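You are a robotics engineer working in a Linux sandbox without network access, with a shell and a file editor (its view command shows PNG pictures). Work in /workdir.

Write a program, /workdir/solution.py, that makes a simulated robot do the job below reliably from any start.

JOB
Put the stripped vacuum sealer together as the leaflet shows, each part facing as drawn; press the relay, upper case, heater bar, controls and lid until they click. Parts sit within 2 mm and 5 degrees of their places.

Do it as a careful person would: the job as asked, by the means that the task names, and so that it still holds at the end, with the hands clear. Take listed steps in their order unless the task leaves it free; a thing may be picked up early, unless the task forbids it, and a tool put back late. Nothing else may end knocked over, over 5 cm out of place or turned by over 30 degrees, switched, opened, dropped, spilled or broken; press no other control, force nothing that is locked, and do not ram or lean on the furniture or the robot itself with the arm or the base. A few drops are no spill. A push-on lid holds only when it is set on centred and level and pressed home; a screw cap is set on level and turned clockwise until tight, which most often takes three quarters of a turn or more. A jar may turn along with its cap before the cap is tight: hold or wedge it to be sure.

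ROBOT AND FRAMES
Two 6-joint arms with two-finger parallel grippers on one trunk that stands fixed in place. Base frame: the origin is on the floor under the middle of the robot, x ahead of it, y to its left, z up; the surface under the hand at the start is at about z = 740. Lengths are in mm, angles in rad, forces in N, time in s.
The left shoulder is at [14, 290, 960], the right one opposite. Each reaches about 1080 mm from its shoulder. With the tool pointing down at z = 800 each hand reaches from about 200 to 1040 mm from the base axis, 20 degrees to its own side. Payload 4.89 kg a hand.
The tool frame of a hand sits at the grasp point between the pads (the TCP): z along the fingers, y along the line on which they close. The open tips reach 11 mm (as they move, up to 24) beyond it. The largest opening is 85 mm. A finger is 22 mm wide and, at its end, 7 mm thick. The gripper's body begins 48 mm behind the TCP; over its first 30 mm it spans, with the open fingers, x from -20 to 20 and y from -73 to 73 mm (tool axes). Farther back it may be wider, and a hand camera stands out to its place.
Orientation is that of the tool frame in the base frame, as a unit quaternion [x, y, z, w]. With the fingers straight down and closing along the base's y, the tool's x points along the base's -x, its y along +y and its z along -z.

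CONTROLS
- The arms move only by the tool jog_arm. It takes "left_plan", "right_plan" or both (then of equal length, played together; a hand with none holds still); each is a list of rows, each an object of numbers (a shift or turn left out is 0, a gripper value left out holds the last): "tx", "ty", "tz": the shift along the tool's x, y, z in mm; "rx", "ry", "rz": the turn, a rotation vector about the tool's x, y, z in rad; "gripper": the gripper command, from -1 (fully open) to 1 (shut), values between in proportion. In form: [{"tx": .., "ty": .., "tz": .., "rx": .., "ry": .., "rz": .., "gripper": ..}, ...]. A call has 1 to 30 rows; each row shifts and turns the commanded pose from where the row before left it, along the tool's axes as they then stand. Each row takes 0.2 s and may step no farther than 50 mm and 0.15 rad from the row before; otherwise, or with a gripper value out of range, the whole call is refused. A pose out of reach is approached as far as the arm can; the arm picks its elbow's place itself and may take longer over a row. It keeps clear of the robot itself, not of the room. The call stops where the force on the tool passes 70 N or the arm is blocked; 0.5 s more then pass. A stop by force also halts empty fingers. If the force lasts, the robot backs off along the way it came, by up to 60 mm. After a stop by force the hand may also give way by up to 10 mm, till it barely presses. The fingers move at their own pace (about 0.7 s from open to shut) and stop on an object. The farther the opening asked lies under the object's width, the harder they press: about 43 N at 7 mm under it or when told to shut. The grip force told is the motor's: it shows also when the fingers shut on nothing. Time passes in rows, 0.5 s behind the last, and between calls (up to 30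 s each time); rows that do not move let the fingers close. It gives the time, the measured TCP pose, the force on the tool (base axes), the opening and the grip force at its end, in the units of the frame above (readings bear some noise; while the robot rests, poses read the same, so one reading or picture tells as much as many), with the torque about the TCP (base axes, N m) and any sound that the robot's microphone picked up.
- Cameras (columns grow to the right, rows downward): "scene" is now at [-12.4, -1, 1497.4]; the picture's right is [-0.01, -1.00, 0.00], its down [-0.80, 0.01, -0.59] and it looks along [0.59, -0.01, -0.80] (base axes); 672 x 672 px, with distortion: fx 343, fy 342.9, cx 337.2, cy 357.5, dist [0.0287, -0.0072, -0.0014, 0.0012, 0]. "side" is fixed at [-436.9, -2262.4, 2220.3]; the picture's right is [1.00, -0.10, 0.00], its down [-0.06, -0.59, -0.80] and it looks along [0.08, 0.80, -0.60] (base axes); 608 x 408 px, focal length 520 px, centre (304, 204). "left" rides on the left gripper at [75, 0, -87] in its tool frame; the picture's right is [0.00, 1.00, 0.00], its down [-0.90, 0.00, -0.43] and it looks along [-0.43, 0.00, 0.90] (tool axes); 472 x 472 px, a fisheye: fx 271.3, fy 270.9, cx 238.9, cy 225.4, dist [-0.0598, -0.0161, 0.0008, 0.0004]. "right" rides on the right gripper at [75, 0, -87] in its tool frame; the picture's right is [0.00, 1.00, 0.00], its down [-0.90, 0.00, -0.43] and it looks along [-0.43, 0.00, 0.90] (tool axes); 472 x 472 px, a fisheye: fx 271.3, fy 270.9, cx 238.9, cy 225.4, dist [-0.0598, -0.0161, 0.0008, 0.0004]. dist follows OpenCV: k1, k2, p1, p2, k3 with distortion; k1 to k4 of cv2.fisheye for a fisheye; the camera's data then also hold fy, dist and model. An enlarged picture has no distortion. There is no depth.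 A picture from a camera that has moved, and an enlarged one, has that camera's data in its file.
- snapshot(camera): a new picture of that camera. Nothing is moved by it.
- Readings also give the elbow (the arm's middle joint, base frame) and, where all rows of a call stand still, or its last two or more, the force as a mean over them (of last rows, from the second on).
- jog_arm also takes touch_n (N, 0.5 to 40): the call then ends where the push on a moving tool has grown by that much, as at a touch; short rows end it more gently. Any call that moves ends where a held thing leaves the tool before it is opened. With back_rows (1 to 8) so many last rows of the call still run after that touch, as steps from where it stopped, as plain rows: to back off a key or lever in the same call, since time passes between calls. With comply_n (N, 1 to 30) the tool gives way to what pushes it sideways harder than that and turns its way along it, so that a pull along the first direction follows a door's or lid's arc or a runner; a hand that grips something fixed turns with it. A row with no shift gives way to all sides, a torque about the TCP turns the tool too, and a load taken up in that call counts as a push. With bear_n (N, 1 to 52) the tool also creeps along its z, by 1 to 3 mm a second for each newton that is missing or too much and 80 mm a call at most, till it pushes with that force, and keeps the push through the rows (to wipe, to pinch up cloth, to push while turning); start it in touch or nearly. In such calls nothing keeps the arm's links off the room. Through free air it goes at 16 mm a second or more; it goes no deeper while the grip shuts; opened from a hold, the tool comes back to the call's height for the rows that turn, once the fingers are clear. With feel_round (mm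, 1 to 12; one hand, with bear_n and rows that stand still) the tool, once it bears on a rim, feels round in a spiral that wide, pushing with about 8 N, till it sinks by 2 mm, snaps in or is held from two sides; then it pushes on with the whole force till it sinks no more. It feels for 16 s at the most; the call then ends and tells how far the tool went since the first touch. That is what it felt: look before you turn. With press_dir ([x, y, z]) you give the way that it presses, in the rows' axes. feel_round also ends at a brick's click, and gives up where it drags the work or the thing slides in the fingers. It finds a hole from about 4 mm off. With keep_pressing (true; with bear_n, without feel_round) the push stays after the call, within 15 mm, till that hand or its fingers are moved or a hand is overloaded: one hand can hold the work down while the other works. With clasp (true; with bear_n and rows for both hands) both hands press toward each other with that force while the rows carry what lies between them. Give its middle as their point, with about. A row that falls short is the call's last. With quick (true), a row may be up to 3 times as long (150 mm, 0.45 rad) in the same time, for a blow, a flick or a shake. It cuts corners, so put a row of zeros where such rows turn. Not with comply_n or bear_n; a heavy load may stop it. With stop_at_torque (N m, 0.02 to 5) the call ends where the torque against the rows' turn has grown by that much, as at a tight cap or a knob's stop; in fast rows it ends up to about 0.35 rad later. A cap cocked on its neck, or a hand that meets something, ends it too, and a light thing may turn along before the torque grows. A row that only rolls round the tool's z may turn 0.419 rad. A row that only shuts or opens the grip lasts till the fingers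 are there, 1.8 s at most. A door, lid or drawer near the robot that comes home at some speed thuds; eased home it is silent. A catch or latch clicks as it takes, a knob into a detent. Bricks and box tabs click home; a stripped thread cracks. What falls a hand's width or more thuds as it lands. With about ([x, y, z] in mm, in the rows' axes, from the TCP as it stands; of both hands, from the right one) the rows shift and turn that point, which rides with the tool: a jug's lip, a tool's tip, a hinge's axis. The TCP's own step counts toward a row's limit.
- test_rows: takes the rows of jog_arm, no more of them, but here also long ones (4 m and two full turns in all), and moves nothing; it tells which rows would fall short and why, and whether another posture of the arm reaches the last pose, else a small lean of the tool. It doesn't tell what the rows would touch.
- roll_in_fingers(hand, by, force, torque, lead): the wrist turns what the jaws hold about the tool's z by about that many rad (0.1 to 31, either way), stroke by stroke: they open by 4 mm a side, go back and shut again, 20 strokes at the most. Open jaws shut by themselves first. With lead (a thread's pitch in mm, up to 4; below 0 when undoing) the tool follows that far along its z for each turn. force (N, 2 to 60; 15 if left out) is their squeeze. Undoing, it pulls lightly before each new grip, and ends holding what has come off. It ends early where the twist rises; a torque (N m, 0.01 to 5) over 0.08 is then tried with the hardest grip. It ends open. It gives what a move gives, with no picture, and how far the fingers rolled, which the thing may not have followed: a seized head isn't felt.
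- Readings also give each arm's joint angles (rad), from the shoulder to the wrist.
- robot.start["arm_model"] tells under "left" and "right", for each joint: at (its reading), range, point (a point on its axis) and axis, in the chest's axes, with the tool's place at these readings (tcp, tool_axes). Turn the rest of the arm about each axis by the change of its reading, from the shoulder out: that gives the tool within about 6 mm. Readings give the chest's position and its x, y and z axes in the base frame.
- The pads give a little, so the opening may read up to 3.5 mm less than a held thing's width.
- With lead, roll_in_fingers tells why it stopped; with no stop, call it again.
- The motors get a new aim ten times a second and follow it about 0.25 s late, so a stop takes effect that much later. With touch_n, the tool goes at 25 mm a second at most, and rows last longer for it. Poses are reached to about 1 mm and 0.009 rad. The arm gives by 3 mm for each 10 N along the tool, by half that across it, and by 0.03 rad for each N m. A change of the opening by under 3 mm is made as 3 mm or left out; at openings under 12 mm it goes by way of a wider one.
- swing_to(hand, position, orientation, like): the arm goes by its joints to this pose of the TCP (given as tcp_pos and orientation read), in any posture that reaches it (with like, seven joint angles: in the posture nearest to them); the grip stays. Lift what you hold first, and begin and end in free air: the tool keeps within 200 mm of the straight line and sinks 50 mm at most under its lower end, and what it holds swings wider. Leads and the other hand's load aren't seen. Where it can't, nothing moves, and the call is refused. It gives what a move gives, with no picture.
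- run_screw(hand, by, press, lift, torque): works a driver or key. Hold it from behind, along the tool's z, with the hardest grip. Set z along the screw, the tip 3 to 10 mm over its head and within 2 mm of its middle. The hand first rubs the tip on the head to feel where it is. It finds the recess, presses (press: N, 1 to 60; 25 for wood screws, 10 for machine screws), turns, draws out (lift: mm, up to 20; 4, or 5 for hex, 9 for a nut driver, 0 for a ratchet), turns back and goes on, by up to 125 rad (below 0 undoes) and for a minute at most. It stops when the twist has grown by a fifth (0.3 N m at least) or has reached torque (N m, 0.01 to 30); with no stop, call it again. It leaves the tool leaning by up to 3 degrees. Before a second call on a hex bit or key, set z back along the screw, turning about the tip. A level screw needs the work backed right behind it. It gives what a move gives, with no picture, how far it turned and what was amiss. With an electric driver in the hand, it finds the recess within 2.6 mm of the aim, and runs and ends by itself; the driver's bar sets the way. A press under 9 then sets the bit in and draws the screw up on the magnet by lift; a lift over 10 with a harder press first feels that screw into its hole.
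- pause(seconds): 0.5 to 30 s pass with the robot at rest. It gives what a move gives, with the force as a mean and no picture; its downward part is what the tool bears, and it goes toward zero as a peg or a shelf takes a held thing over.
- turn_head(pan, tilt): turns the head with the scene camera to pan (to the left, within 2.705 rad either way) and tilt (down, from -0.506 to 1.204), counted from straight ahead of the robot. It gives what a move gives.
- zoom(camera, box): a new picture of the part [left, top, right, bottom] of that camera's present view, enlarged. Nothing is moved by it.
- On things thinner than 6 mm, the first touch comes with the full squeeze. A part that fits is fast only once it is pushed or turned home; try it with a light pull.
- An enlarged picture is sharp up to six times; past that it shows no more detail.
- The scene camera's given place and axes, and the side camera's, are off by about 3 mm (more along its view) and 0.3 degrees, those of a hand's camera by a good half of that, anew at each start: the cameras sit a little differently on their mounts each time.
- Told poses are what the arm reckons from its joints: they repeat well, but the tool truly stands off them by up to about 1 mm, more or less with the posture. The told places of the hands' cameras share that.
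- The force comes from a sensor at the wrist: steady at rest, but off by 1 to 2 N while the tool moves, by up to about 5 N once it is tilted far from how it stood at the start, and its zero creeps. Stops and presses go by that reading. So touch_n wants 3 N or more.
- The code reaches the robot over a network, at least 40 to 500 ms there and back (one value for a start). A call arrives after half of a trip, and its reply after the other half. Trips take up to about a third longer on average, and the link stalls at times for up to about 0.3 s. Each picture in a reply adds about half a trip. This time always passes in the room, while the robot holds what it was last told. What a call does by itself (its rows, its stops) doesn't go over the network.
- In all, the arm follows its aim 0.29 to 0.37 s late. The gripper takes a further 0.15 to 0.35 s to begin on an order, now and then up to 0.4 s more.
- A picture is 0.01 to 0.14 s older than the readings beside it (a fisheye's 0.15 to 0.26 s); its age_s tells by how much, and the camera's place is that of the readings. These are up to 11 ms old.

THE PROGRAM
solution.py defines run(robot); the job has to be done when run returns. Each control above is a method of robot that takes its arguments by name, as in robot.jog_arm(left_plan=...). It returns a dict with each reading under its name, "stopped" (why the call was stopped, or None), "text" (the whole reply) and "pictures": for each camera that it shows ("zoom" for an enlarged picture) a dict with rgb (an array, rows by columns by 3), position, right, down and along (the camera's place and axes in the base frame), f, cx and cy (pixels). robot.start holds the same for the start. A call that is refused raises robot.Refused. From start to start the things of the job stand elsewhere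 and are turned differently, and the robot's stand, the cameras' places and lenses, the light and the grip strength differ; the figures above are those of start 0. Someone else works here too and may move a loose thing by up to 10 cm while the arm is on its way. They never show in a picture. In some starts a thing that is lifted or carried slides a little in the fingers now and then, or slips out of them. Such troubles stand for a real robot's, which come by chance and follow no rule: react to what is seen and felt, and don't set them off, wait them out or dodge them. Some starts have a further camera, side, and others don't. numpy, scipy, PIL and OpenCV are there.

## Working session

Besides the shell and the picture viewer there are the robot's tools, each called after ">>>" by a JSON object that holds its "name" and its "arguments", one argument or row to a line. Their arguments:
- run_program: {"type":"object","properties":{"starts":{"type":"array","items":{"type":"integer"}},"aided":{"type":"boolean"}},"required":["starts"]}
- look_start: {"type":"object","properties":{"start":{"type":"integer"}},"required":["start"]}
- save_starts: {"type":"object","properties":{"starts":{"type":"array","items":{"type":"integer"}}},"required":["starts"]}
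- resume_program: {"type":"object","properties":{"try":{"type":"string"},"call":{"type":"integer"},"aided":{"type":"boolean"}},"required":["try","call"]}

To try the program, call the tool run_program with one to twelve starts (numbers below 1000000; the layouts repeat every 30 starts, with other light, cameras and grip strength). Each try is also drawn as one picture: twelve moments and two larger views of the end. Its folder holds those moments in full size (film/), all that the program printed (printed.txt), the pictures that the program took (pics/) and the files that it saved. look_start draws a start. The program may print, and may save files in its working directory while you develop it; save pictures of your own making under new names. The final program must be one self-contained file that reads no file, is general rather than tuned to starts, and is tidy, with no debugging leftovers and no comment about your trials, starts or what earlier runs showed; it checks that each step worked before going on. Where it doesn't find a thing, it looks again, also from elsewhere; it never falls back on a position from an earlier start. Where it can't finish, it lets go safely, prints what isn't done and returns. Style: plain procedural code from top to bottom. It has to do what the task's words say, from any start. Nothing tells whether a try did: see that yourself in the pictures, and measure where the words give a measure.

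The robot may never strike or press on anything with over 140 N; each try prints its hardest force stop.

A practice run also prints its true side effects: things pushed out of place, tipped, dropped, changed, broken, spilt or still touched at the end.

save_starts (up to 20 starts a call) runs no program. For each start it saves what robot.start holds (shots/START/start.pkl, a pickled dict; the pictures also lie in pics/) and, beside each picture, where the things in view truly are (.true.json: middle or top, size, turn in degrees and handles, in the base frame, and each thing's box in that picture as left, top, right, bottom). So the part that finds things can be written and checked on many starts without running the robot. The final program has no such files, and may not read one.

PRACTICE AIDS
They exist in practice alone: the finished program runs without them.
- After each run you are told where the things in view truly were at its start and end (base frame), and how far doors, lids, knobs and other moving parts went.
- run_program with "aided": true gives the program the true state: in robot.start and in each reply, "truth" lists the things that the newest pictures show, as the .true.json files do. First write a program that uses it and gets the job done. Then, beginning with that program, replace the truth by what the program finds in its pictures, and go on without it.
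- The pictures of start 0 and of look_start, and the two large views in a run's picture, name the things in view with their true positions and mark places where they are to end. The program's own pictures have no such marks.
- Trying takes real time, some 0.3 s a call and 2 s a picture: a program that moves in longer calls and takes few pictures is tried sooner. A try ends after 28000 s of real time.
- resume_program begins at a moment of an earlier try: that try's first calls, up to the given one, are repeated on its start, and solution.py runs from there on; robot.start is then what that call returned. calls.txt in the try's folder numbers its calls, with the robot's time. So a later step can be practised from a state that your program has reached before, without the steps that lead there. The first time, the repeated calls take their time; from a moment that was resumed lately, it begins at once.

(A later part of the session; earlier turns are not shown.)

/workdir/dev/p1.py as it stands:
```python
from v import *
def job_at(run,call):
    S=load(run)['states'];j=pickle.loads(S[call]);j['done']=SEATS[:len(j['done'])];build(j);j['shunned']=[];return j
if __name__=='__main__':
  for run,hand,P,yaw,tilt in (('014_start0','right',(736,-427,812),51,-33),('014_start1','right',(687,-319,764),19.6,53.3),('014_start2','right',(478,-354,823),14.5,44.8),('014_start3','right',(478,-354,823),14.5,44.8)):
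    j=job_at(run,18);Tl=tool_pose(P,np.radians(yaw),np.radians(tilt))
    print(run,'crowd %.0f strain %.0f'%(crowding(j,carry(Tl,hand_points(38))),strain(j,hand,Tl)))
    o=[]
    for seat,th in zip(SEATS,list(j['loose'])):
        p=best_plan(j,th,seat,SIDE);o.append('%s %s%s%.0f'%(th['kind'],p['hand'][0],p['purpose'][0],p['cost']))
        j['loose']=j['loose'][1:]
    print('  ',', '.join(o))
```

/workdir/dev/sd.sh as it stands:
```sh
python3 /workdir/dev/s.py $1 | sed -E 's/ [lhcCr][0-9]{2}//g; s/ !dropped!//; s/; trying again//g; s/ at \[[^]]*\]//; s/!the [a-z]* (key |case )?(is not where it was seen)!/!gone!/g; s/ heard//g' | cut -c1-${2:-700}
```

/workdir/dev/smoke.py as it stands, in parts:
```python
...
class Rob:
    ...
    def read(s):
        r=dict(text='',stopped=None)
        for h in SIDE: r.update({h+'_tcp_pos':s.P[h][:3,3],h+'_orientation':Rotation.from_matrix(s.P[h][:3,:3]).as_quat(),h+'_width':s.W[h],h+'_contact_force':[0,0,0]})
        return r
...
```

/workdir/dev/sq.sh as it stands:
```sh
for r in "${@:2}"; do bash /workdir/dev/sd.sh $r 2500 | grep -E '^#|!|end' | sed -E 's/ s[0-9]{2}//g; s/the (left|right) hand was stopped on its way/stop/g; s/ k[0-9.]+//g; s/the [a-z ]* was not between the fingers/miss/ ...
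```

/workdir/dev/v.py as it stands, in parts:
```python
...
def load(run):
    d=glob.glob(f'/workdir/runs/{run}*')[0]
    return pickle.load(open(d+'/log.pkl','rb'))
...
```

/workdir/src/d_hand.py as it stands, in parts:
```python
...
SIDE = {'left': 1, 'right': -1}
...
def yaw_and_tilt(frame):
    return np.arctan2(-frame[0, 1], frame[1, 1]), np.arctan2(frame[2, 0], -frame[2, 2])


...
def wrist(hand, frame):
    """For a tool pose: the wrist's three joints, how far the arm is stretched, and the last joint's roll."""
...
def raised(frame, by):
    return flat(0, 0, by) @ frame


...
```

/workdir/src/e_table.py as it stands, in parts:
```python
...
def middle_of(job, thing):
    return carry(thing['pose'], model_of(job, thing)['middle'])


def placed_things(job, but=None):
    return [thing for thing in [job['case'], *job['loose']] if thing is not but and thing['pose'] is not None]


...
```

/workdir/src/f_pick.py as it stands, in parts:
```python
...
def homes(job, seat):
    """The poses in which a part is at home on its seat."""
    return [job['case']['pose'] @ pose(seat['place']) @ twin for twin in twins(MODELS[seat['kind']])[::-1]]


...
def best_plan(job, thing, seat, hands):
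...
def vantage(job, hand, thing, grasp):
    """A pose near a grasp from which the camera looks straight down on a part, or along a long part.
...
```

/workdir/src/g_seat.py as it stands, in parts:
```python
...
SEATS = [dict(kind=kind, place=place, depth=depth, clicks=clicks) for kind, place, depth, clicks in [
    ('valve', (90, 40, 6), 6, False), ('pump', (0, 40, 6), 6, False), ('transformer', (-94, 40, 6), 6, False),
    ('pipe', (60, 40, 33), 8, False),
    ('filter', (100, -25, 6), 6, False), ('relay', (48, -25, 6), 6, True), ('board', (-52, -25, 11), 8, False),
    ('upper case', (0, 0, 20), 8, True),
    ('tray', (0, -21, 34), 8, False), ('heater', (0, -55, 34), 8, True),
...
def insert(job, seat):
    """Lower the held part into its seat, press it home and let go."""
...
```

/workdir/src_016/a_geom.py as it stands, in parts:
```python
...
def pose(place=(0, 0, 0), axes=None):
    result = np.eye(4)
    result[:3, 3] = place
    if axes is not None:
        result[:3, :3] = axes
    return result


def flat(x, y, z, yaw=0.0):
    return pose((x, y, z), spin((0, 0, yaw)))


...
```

>>> {"name": "run_program", "arguments": {
  "starts": [16,17,18,19]
}}

```text
start 16: the program ran to its end; ended at 904 s after 552 calls; force stops 0; side effects: none; picture: runs/038_start16/film.png
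truly, at the start (base frame, mm): lower case middle [518.0, 30.0, 754.0], turned -155.0 degrees; transformer middle [856.0, -361.0, 759.0], turned -50.0 degrees; small pump middle [661.0, -360.0, 757.0], turned -12.0 degrees; air valve middle [571.0, -312.0, 757.0], turned -156.0 degrees; air filter middle [439.0, -334.0, 750.0], turned -109.0 degrees; air pipe middle [624.0, -165.0, 748.0], turned 121.0 degrees; control board middle [830.0, -225.0, 748.0], turned -87.0 degrees; drip tray middle [670.0, 346.0, 747.0], turned 7.0 degrees; oblong gasket middle [708.0, 285.0, 746.0], turned 2.0 degrees; relay middle [688.0, -269.0, 747.0], turned 74.0 degrees; upper case middle [787.0, -11.0, 766.0], turned -87.0 degrees; heater bar middle [664.0, 425.0, 746.0], turned 9.0 degrees; lid catch middle [686.0, -158.0, 746.0], turned -21.0 degrees; lid catch middle [609.0, -248.0, 746.0], turned -96.0 degrees; green key top middle [698.0, -218.0, 747.0], turned 132.0 degrees; orange key top middle [528.0, -170.0, 747.0], turned -124.0 degrees
truly, at the end (base frame, mm): lower case middle [517.0, 30.0, 754.0], turned -155.0 degrees; transformer middle [619.0, 33.0, 765.0], turned 24.0 degrees; small pump middle [534.0, -7.0, 763.0], turned -155.0 degrees; air valve middle [452.0, -44.0, 763.0], turned -155.0 degrees; air filter middle [417.0, 10.0, 756.0], turned -104.0 degrees; air pipe middle [479.0, -32.0, 781.0], turned -156.0 degrees; control board middle [554.0, 74.0, 759.0], turned 25.0 degrees; drip tray middle [509.0, 49.0, 781.0], turned 25.0 degrees; oblong gasket middle [508.0, 49.0, 784.0], turned 25.0 degrees; relay middle [463.0, 32.0, 756.0], turned 25.0 degrees; upper case middle [517.0, 30.0, 786.0], turned -155.0 degrees; heater bar middle [494.0, 80.0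, 780.0], turned 25.0 degrees; lid catch middle [622.0, 111.0, 783.0], turned 25.0 degrees; lid catch middle [388.0, 3.0, 783.0], turned -155.0 degrees; green key top middle [506.0, -22.0, 804.0], turned -156.0 degrees; orange key top middle [474.0, -36.0, 804.0], turned -155.0 degrees
The sealer is put together.

start 17: the program ran to its end; ended at 413 s after 194 calls; force stops 0; side effects: none; picture: runs/038_start17/film.png
truly, at the start (base frame, mm): lower case middle [684.0, 60.0, 754.0], turned 26.0 degrees; transformer middle [745.0, -253.0, 759.0], turned -137.0 degrees; small pump middle [767.0, -134.0, 757.0], turned -62.0 degrees; air valve middle [1075.0, -205.0, 757.0], turned 80.0 degrees; air filter middle [617.0, -351.0, 750.0], turned -165.0 degrees; air pipe middle [612.0, -263.0, 748.0], turned -152.0 degrees; control board middle [978.0, -159.0, 748.0], turned -91.0 degrees; drip tray middle [862.0, 531.0, 747.0], turned -2.0 degrees; oblong gasket middle [791.0, 478.0, 746.0], turned 179.0 degrees; relay middle [656.0, -89.0, 747.0], turned -16.0 degrees; upper case middle [951.0, 103.0, 766.0], turned -92.0 degrees; heater bar middle [843.0, 414.0, 746.0], turned -170.0 degrees; lid catch middle [941.0, -67.0, 746.0], turned -179.0 degrees; lid catch middle [869.0, -333.0, 746.0], turned -80.0 degrees; green key top middle [859.0, -169.0, 747.0], turned 122.0 degrees; orange key top middle [694.0, -319.0, 747.0], turned -76.0 degrees
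truly, at the end (base frame, mm): lower case middle [684.0, 60.0, 754.0], turned 26.0 degrees; transformer middle [745.0, -253.0, 759.0], turned -137.0 degrees; small pump middle [767.0, -134.0, 757.0], turned -62.0 degrees; air valve middle [1075.0, -205.0, 757.0], turned 80.0 degrees; air filter middle [617.0, -351.0, 750.0], turned -165.0 degrees; air pipe middle [612.0, -263.0, 748.0], turned -152.0 degrees; control board middle [978.0, -159.0, 748.0], turned -91.0 degrees; drip tray middle [862.0, 531.0, 747.0], turned -2.0 degrees; oblong gasket middle [791.0, 478.0, 746.0], turned 179.0 degrees; relay middle [656.0, -89.0, 747.0], turned -16.0 degrees; upper case middle [951.0, 103.0, 766.0], turned -92.0 degrees; heater bar middle [843.0, 414.0, 746.0], turned -170.0 degrees; lid catch middle [941.0, -67.0, 746.0], turned -179.0 degrees; lid catch middle [869.0, -333.0, 746.0], turned -80.0 degrees; green key top middle [859.0, -169.0, 747.0], turned 122.0 degrees; orange key top middle [694.0, -319.0, 747.0], turned -76.0 degrees
the valve is not where it was seen; trying again
the right hand was stopped on its way; trying again
the right hand was stopped on its way; trying again
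Not fitted: valve, pump, transformer, pipe, filter, relay, board, upper case, tray, heater, gasket, knob, catch, catch, blue key, orange key, green key, display, lid

start 18: the program ran to its end; ended at 1183 s after 689 calls; force stops 0; side effects: none; picture: runs/038_start18/film.png
truly, at the start (base frame, mm): lower case middle [527.0, 141.0, 754.0], turned -87.0 degrees; transformer middle [609.0, -102.0, 759.0], turned 101.0 degrees; small pump middle [598.0, -239.0, 757.0], turned 133.0 degrees; air valve middle [506.0, -101.0, 757.0], turned 42.0 degrees; air filter middle [477.0, -59.0, 750.0], turned 56.0 degrees; air pipe middle [382.0, -175.0, 748.0], turned -5.0 degrees; control board middle [694.0, -119.0, 748.0], turned -65.0 degrees; drip tray middle [655.0, 519.0, 747.0], turned 11.0 degrees; oblong gasket middle [605.0, 449.0, 746.0], turned 5.0 degrees; relay middle [761.0, -116.0, 747.0], turned 135.0 degrees; upper case middle [695.0, 145.0, 766.0], turned -86.0 degrees; heater bar middle [525.0, 623.0, 746.0], turned 35.0 degrees; lid catch middle [367.0, -258.0, 746.0], turned -80.0 degrees; lid catch middle [431.0, -84.0, 746.0], turned 41.0 degrees; green key top middle [556.0, -111.0, 747.0], turned 157.0 degrees; orange key top middle [760.0, -187.0, 747.0], turned 61.0 degrees
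truly, at the end (base frame, mm): lower case middle [528.0, 142.0, 754.0], turned -87.0 degrees; transformer middle [563.0, 237.0, 765.0], turned 93.0 degrees; small pump middle [568.0, 144.0, 763.0], turned -87.0 degrees; air valve middle [573.0, 55.0, 763.0], turned 93.0 degrees; air filter middle [509.0, 41.0, 756.0], turned 60.0 degrees; air pipe middle [572.0, 85.0, 781.0], turned 93.0 degrees; control board middle [501.0, 192.0, 759.0], turned -87.0 degrees; drip tray middle [507.0, 141.0, 781.0], turned -87.0 degrees; oblong gasket middle [507.0, 141.0, 784.0], turned -87.0 degrees; relay middle [506.0, 93.0, 756.0], turned 93.0 degrees; upper case middle [528.0, 142.0, 786.0], turned -87.0 degrees; heater bar middle [473.0, 139.0, 780.0], turned 93.0 degrees; lid catch middle [491.0, 269.0, 783.0], turned -87.0 degrees; lid catch middle [505.0, 11.0, 783.0], turned 93.0 degrees; green key top middle [572.0, 112.0, 804.0], turned 93.0 degrees; orange key top middle [573.0, 77.0, 804.0], turned 93.0 degrees
the fingers missed the pump; trying again
the pump lies elsewhere; trying again
the gasket is not home; trying again
the gasket is not home; trying again
The sealer is put together.

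start 19: the program ran to its end; ended at 1024 s after 597 calls; force stops 0; side effects: none; picture: runs/038_start19/film.png
truly, at the start (base frame, mm): lower case middle [547.0, 26.0, 754.0], turned -112.0 degrees; transformer middle [540.0, -212.0, 759.0], turned 10.0 degrees; small pump middle [513.0, -386.0, 757.0], turned -168.0 degrees; air valve middle [621.0, -320.0, 757.0], turned -65.0 degrees; air filter middle [496.0, -328.0, 750.0], turned 139.0 degrees; air pipe middle [614.0, -222.0, 748.0], turned -79.0 degrees; control board middle [828.0, -315.0, 748.0], turned -67.0 degrees; drip tray middle [704.0, 380.0, 747.0], turned 1.0 degrees; oblong gasket middle [649.0, 334.0, 746.0], turned 1.0 degrees; relay middle [664.0, -330.0, 747.0], turned -48.0 degrees; upper case middle [743.0, 35.0, 766.0], turned -90.0 degrees; heater bar middle [556.0, 453.0, 746.0], turned 6.0 degrees; lid catch middle [345.0, -174.0, 746.0], turned -153.0 degrees; lid catch middle [458.0, -188.0, 746.0], turned -156.0 degrees; green key top middle [729.0, -359.0, 747.0], turned -138.0 degrees; orange key top middle [313.0, -280.0, 747.0], turned -85.0 degrees
truly, at the end (base frame, mm): lower case middle [547.0, 23.0, 754.0], turned -112.0 degrees; transformer middle [619.0, 95.0, 765.0], turned 68.0 degrees; small pump middle [584.0, 9.0, 763.0], turned -112.0 degrees; air valve middle [551.0, -75.0, 763.0], turned -112.0 degrees; air filter middle [487.0, -60.0, 756.0], turned 143.0 degrees; air pipe middle [562.0, -47.0, 781.0], turned -112.0 degrees; control board middle [543.0, 80.0, 759.0], turned -112.0 degrees; drip tray middle [528.0, 31.0, 781.0], turned 68.0 degrees; oblong gasket middle [527.0, 30.0, 784.0], turned 68.0 degrees; relay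 middle [506.0, -12.0, 756.0], turned 68.0 degrees; upper case middle [547.0, 23.0, 786.0], turned -112.0 degrees; heater bar middle [496.0, 44.0, 780.0], turned 68.0 degrees; lid catch middle [471.0, -85.0, 783.0], turned -112.0 degrees; lid catch middle [567.0, 154.0, 783.0], turned -112.0 degrees; green key top middle [574.0, -22.0, 804.0], turned -112.0 degrees; orange key top middle [561.0, -55.0, 804.0], turned -111.0 degrees
the knob is not where it was seen; trying again
The sealer is put together.
```

View /workdir/runs/038_start17/film.png

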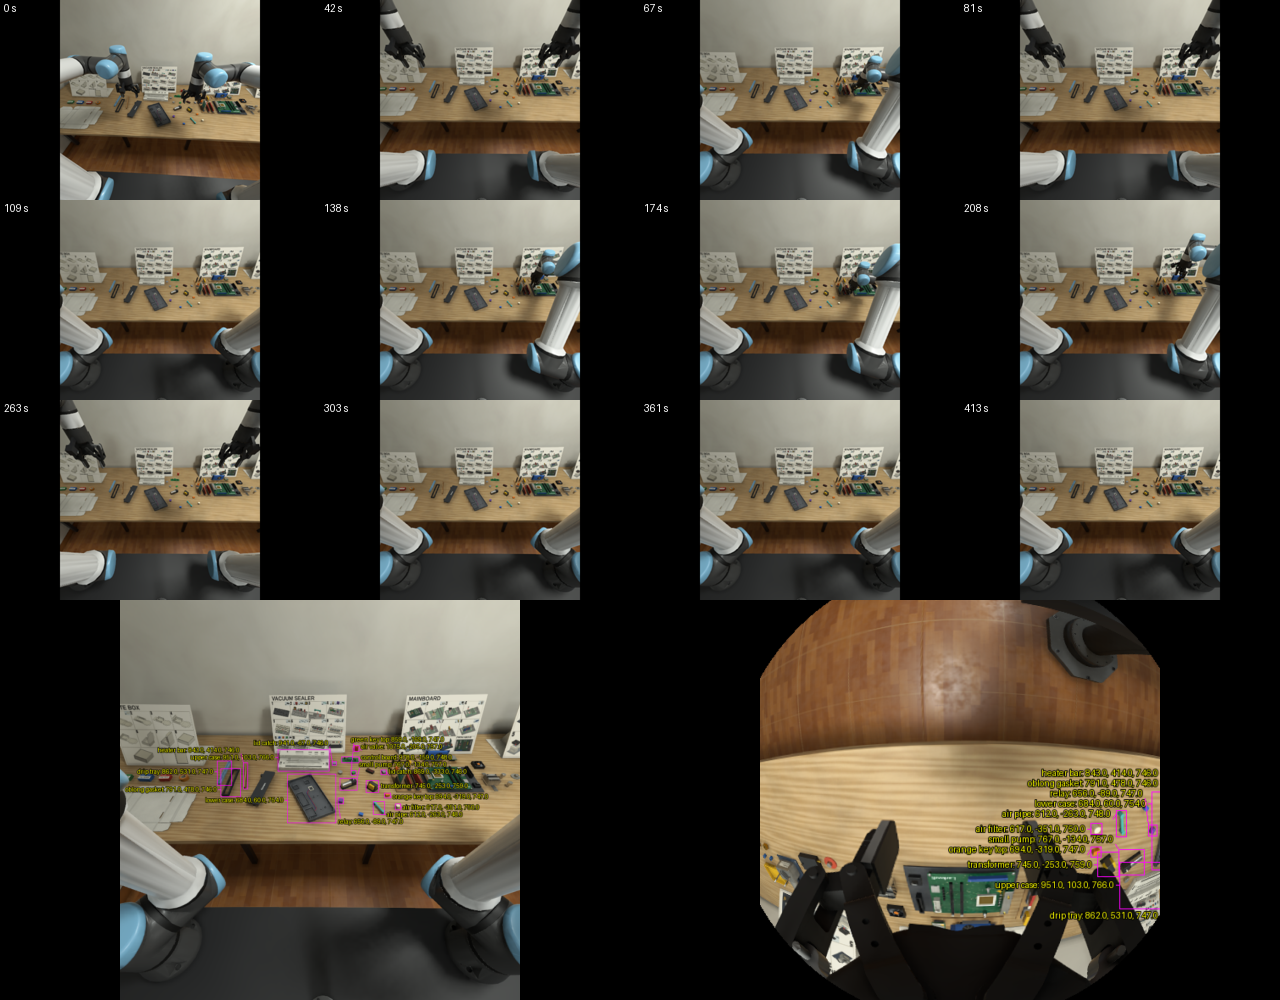

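```bash
cd /workdir && bash dev/sq.sh 260 038; cut -c1-420 runs/038_start17/log.txt | grep -v 'best v' | head -42
```

```text
# 038_start16
end 660 s real, 552 calls, 135 views
# 038_start17
valve@20: Prf351 !gone! SURVEY no  valve SURVEY Prf563 Prf1666 !stop! Prf1687 Prf764 T !stop! SURVEY no  valve SURVEY no  valve SURVEY no  valve SURVEY no  valve SURVEY no  valve SURVEY no  valve SURVEY no  valve
end 449 s real, 194 calls, 31 views
# 038_start18
pump@51: !the fingers missed the pump! !else! turn >11.4 >-0.2 [-0.5]
upper case@245: T >12.8 >1.1 SNAP >-0.3
gasket@330: T >1.7 >1.4 >-1.4 [3.3] [-0.3] !the gasket is not home! Plf162 T T >1.7 >1.6 >-1.3 [3.3] [-0.4] !the gasket is not home! Plf194 T T >1.0 >-0.1 [-0.7] [-0.5]
lid@658: T >11.3 >1.8 SNAP >-8.1
end 851 s real, 689 calls, 169 views
# 038_start19
knob@329: !gone! SURVEY T >14.9 >2.3 >-2.6 SNAP [0.8]
lid@561: T >10.3 >2.1 SNAP >-8.8
end 745 s real, 597 calls, 143 views
   #3 t4 l n9  -> [ 469.6  330.1 1220.1] y-0.0 t0.0 F[1.5, -1.0, 0.2] w70.6/0 
 calibrate left True [74.8 -1.4 -85.4 | -25.6 -0.1 90.2] [-0.06  0.02]
   #8 t9 r n10  -> [ 469.7 -329.7 1220.1] y0.2 t-0.0 F[0.3, 0.2, 0.4] w70.6/0 
 calibrate right True [76.3 2.1 -86.9 | -25.5 0.0 90.0] [-0.05 -0.03]
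 survey () lower case [689.  51.]; valve [ 759. -499.]; pump [ 773. -144.]; transformer [ 750. -265.]; pipe [ 615. -275.]; filter [ 620. -364.]; relay [660. -98.]; board [ 986. -171.]; upper case [958.  93.]; tray [869. 523.]; heater [849. 407.]; gasket [797. 472.]; knob [ 872. -109.]; catch [948. -79.]; catch [ 875. -347.]; blue key [ 576. -187.]; orange key [ 698. -332.]; green key [ 865. -180.]; display [ 878. -27
== valve (call 20, 115 s real)
   #22 t46 r n13  -> [ 419.4 -660.  1030.1] y0.2 t-0.0 F[-0.1, 0.7, 0.1] w70.6/0 
   #24 t50 l n15  -> [688.7  51.1 924. ] y-64.0 t0.1 F[0.5, 0.1, 0.2] w70.6/0 
     sightings v5 ['0.46', '0.35', '0.34', '0.26', '0.26', '0.18']
  located lower case [684.0 59.3 740.0 | 0.0 -0.0 25.8] [684.02  59.35 754.  ]
  plan 350.9 right 22 29 fetch
   #29 t60 l n19  -> [ 420.2  660.3 1030.3] y0.2 t0.1 F[1.0, 0.1, 0.7] w70.6/0 
   #31 t67 r n28  -> [ 677.2 -497.3  849.4] y-173.6 t0.1 F[0.0, -0.2, 0.9] w70.6/0 
   #32 t69 r n6 {'touch_n': 8} -> [ 678.3 -497.2  837.1] y-173.6 t0.1 F[-0.4, -0.4, 1.2] w70.6/0 
     sightings v8 ['0.14', '0.11', '0.10', '0.10', '0.08', '0.07']
 HITCH the valve is not where it was seen
   #34 t70 r n2  -> [ 677.9 -497.2  890.4] y-173.6 t0.2 F[0.1, 0.2, -0.3] w70.6/0 
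   #36 t74 l n13  -> [ 469.5  329.6 1220.2] y0.2 t0.1 F[0.7, -0.6, 0.0] w70.6/0 
   #38 t81 r n30  -> [ 469.4 -329.4 1220.7] y-0.2 t-0.2 F[0.1, -0.1, -0.4] w70.6/0 
     sightings v9 ['0.22', '0.20', '0.18', '0.18', '0.14', '0.14'] [760.8 -494.9 740.0 | 0.0 -0.0 160.3] []
  believe None
 survey ('high',) lower case [684.  59.]; valve None; pump [ 768. -136.]; transformer [ 745. -257.]; pipe [ 610. -267.]; filter [ 615. -356.]; relay [655. -90.]; board [ 981. -163.]; upper case [953. 101.]; tray [863. 535.]; heater [844. 415.]; gasket [792. 480.]; knob [ 867. -101.]; catch [943. -71.]; catch [ 870. -339.]; blue key [ 571. -179.]; orange key [ 693. -324.]; green key [ 860. -172.]; display [ 873. -265.
   #48 t97 l n13  -> [ 420.   660.  1029.9] y0.2 t0.1 F[1.0, 0.1, 0.8] w70.6/0 
   #50 t101 r n17  -> [ 754.1 -491.6  959.1] y-90.0 t0.0 F[-1.1, 0.1, 0.5] w70.6/0 
     sightings v10 ['0.12', '0.12', '0.12', '0.11', '0.11', '0.10'] [749.5 -476.8 740.0 | -0.0 -0.0 0.8] []
  believe None
   #53 t109 r n20  -> [ 419.5 -659.2 1031.1] y-0.1 t-0.1 F[0.4, -0.1, 0.1] w70.6/0 
     sightings v11 ['0.23', '0.21', '0.19', '0.17', '0.15', '0.15'] [757.1 -495.1 740.0 | 0.0 -0.0 146.3] []
  believe [757.1 -495.1 740.0 | -0.0 0.0 146.3]
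 survey ('aside',) lower case [684.  59.]; valve [ 757. -495.]; pump [ 768. -136.]; transformer [ 745. -257.]; pipe [ 610. -267.]; filter [ 615. -355.]; relay [655. -90.]; board [ 981. -163.]; upper case [953. 101.]; tray [863. 535.]; heater [844. 415.]; gasket [792. 480.]; knob [ 866. -101.]; catch [943. -71.]; catch [ 870. -339.]; blue key [ 571. -179.]; orange key [ 693. -324.]; green key [ 860. -172.]; display [ 
  plan 563.0 right 22 36 fetch
   #63 t127 r n27  -> [ 695.6 -451.7  865.7] y146.2 t0.1 F[0.7, -0.6, 0.2] w70.6/0 
   #64 t130 r n10 {'touch_n': 8} -> [ 694.6 -451.   836.2] y146.2 t0.1 F[-0.2, -0.2, 0.6] w70.6/0 
     sightings v12 ['0.16', '0.15', '0.14', '0.13', '0.12', '0.12'] [736.2 -475.6 740.0 | 0.0 -0.0 -0.5] []
  located valve [761.9 -478.9 740.0 | -0.0 0.0 97.9] [ 761.89 -478.92  757.5 ]
  plan 1665.6 right 18 32 fetch
  no push
   #68 t138 r n13  -> [ 763.4 -487.3  852. ] y97.9 t-0.3 F[0.1, -0.6, 0.6] w32.0/0 
   #69 t142 r n21 {'touch_n': 8} -> [ 763.4 -487.7  803.1] y97.9 t-0.3 F[0.0, -0.2, 1.8] w32.4/0 TOUCH 16 
 HITCH the right hand was stopped on its way
   #70 t143 r n2  -> [ 762.7 -487.4  889.6] y97.9 t-0.1 F[0.9, -0.5, -0.7] w32.4/0 
  plan 1686.9 right 18 32 fetch
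```

```bash
cd /workdir/dev && cat > /tmp/t1.py <<'E'
from p1 import *
j=job_at('038_start17',20)
j['mount']={h:j['mount'][h] for h in SIDE}
for t in placed_things(j): t['pose']=pose((-5,8,0))@t['pose']
j['slant']=np.array([5,-8.])
j['loose'][0]['pose']=flat(1075,-205,740,np.radians(80))
j['detour']=40
for seat in SEATS[len(j['done']):]:
    th=[t for t in j['loose'] if t['kind']==seat['kind']][0]
    p=best_plan(j,th,seat,SIDE);tool=th['pose']@p['hold'];h=p['hand']
    v=vantage(j,h,th,tool)
    hs=[min(wrist(hh,raised(home@p['hold'],50))['stretch'] for home in homes(j,seat)) for hh in SIDE]
    print(th['kind'],middle_of(j,th).round(),h,p['purpose'],'%.0f'%p['cost'],np.degrees(yaw_and_tilt(tool)).round(),'stretch %.0f %.0f'%(wrist(h,tool)['stretch'],wrist(h,raised(tool,70))['stretch']),'| van',v[:3,3].round(),'str %.0f'%wrist(h,v)['stretch'],'home',np.round(hs))
    j['loose']=[t for t in j['loose'] if t is not th]
E
python3 -c "import sys;sys.path.insert(0,'.');exec(open('/tmp/t1.py').read())"; cd ..; python3 dev/v.py 038_start17 4r 1 0.9; python3 -c "
import pickle;s=pickle.load(open('/workdir/shots/0/start.pkl','rb'));print(s['arm_model']['right'])" | cut -c1-1500; ls shots
```

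```text
valve [1075. -205.  758.] right fetch 1759 [-10. -40.] stretch 796 793 | van [ 927. -283.  837.] str 776 home [519. 754.]
pump [ 768. -136.  758.] right seat 5 [-63.  -0.] stretch 656 666 | van [ 800. -205.  847.] str 671 home [600. 716.]
transformer [ 745. -257.  759.] right seat 4 [43.  0.] stretch 595 606 | van [ 803. -207.  842.] str 673 home [536. 604.]
pipe [ 610. -267.  749.] right seat 5 [28. -0.] stretch 458 471 | van [ 678. -233.  827.] str 543 home [627. 756.]
filter [ 615. -356.  750.] right seat 4 [-1.  0.] stretch 446 460 | van [ 691. -359.  819.] str 529 home [698. 779.]
relay [655. -90. 747.] right turn 2 [74. 54.] stretch 763 768 | van [677. -17. 814.] str 632 home [542. 712.]
board [ 981. -163.  748.] right fetch 204 [ 88. -23.] stretch 821 827 | van [ 912. -198.  831.] str 779 home [563. 526.]
upper case [953. 101. 766.] left fetch 293 [89. 40.] stretch 841 844 | van [900. 147. 889.] str 792 home [500. 543.]
tray [864. 531. 747.] left seat 2 [-3. -0.] stretch 703 711 | van [864. 531. 882.] str 719 home [641. 685.]
heater [844. 415. 746.] left seat 3 [ 9. -0.] stretch 675 684 | van [844. 415. 881.] str 692 home [669. 680.]
gasket [792. 480. 746.] left seat 2 [-2. -0.] stretch 625 634 | van [792. 480. 879.] str 643 home [641. 686.]
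knob [ 867. -101.  747.] right seat 3 [29. -0.] stretch 759 767 | van [ 902. -169.  814.] str 775 home [545. 612.]
catch [943. -71. 746.] right turn 1 [ -1. -36.] stretch 717 715 | van [ 901. -135.  812.] str 784 home [523. 368.]
catch [ 870. -339.  746.] right turn 2 [111.  54.] stretch 682 678 | van [ 845. -267.  812.] str 695 home [629. 660.]
blue key [ 571. -179.  747.] left seat 7 [-21.  -0.] stretch 678 687 | van [ 642. -204.  813.] str 749 home [659. 802.]
orange key [ 693. -324.  747.] right seat 6 [-77.   0.] stretch 529 541 | van [ 636. -374.  813.] str 472 home [636. 768.]
green key [ 860. -172.  747.] right seat 5 [-59.   0.] stretch 728 737 | van [ 897. -239.  813.] str 752 home [615. 735.]
display [ 873. -265.  747.] right seat 5 [54. -0.] stretch 719 728 | van [ 920. -205.  818.] str 783 home [578. 675.]
lid [740. 311. 753.] left seat 2 [-12.  -0.] stretch 578 590 | van [739. 305. 887.] str 600 home [650. 685.]
{'at': [-0.10175, 0.03752, 0.0, 1.84656, 1.88373, 1.5708, -0.10158], 'range': [[-2.96706, 2.96706], [-1.65806, 1.95477], [0.0, 0.0], [0.03491, 2.86234], [-1.15192, 4.76475], [-2.96706, 2.96706], [-3.05433, 3.05433]], 'point': [[60.0, -420.0, 0.0], [74.0, -282.7, 0.0], [74.0, -282.7, 0.0], [76.6, -414.7, 424.7], [447.6, -452.6, 303.9], [460.5, -326.2, 303.9], [559.9, -336.4, 203.8]], 'axis': [[0.0, 0.0, 1.0], [0.1016, 0.9948, 0.0], [0.0, 0.0, 0.0], [0.1016, 0.9948, 0.0], [-0.1016, -0.9948, 0.0], [-0.9948, 0.1016, 0.0004], [-0.0004, 0.0, -1.0]], 'slides': [False, False, False, False, False, False, False], 'tcp': [559.9, -336.4, 61.8], 'tool_axes': [[-1.0, 0.0002, 0.0004], [0.0002, 1.0, 0.0], [-0.0004, 0.0, -1.0]]}
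0
1
2
3
4
5
6
7
8
9
```

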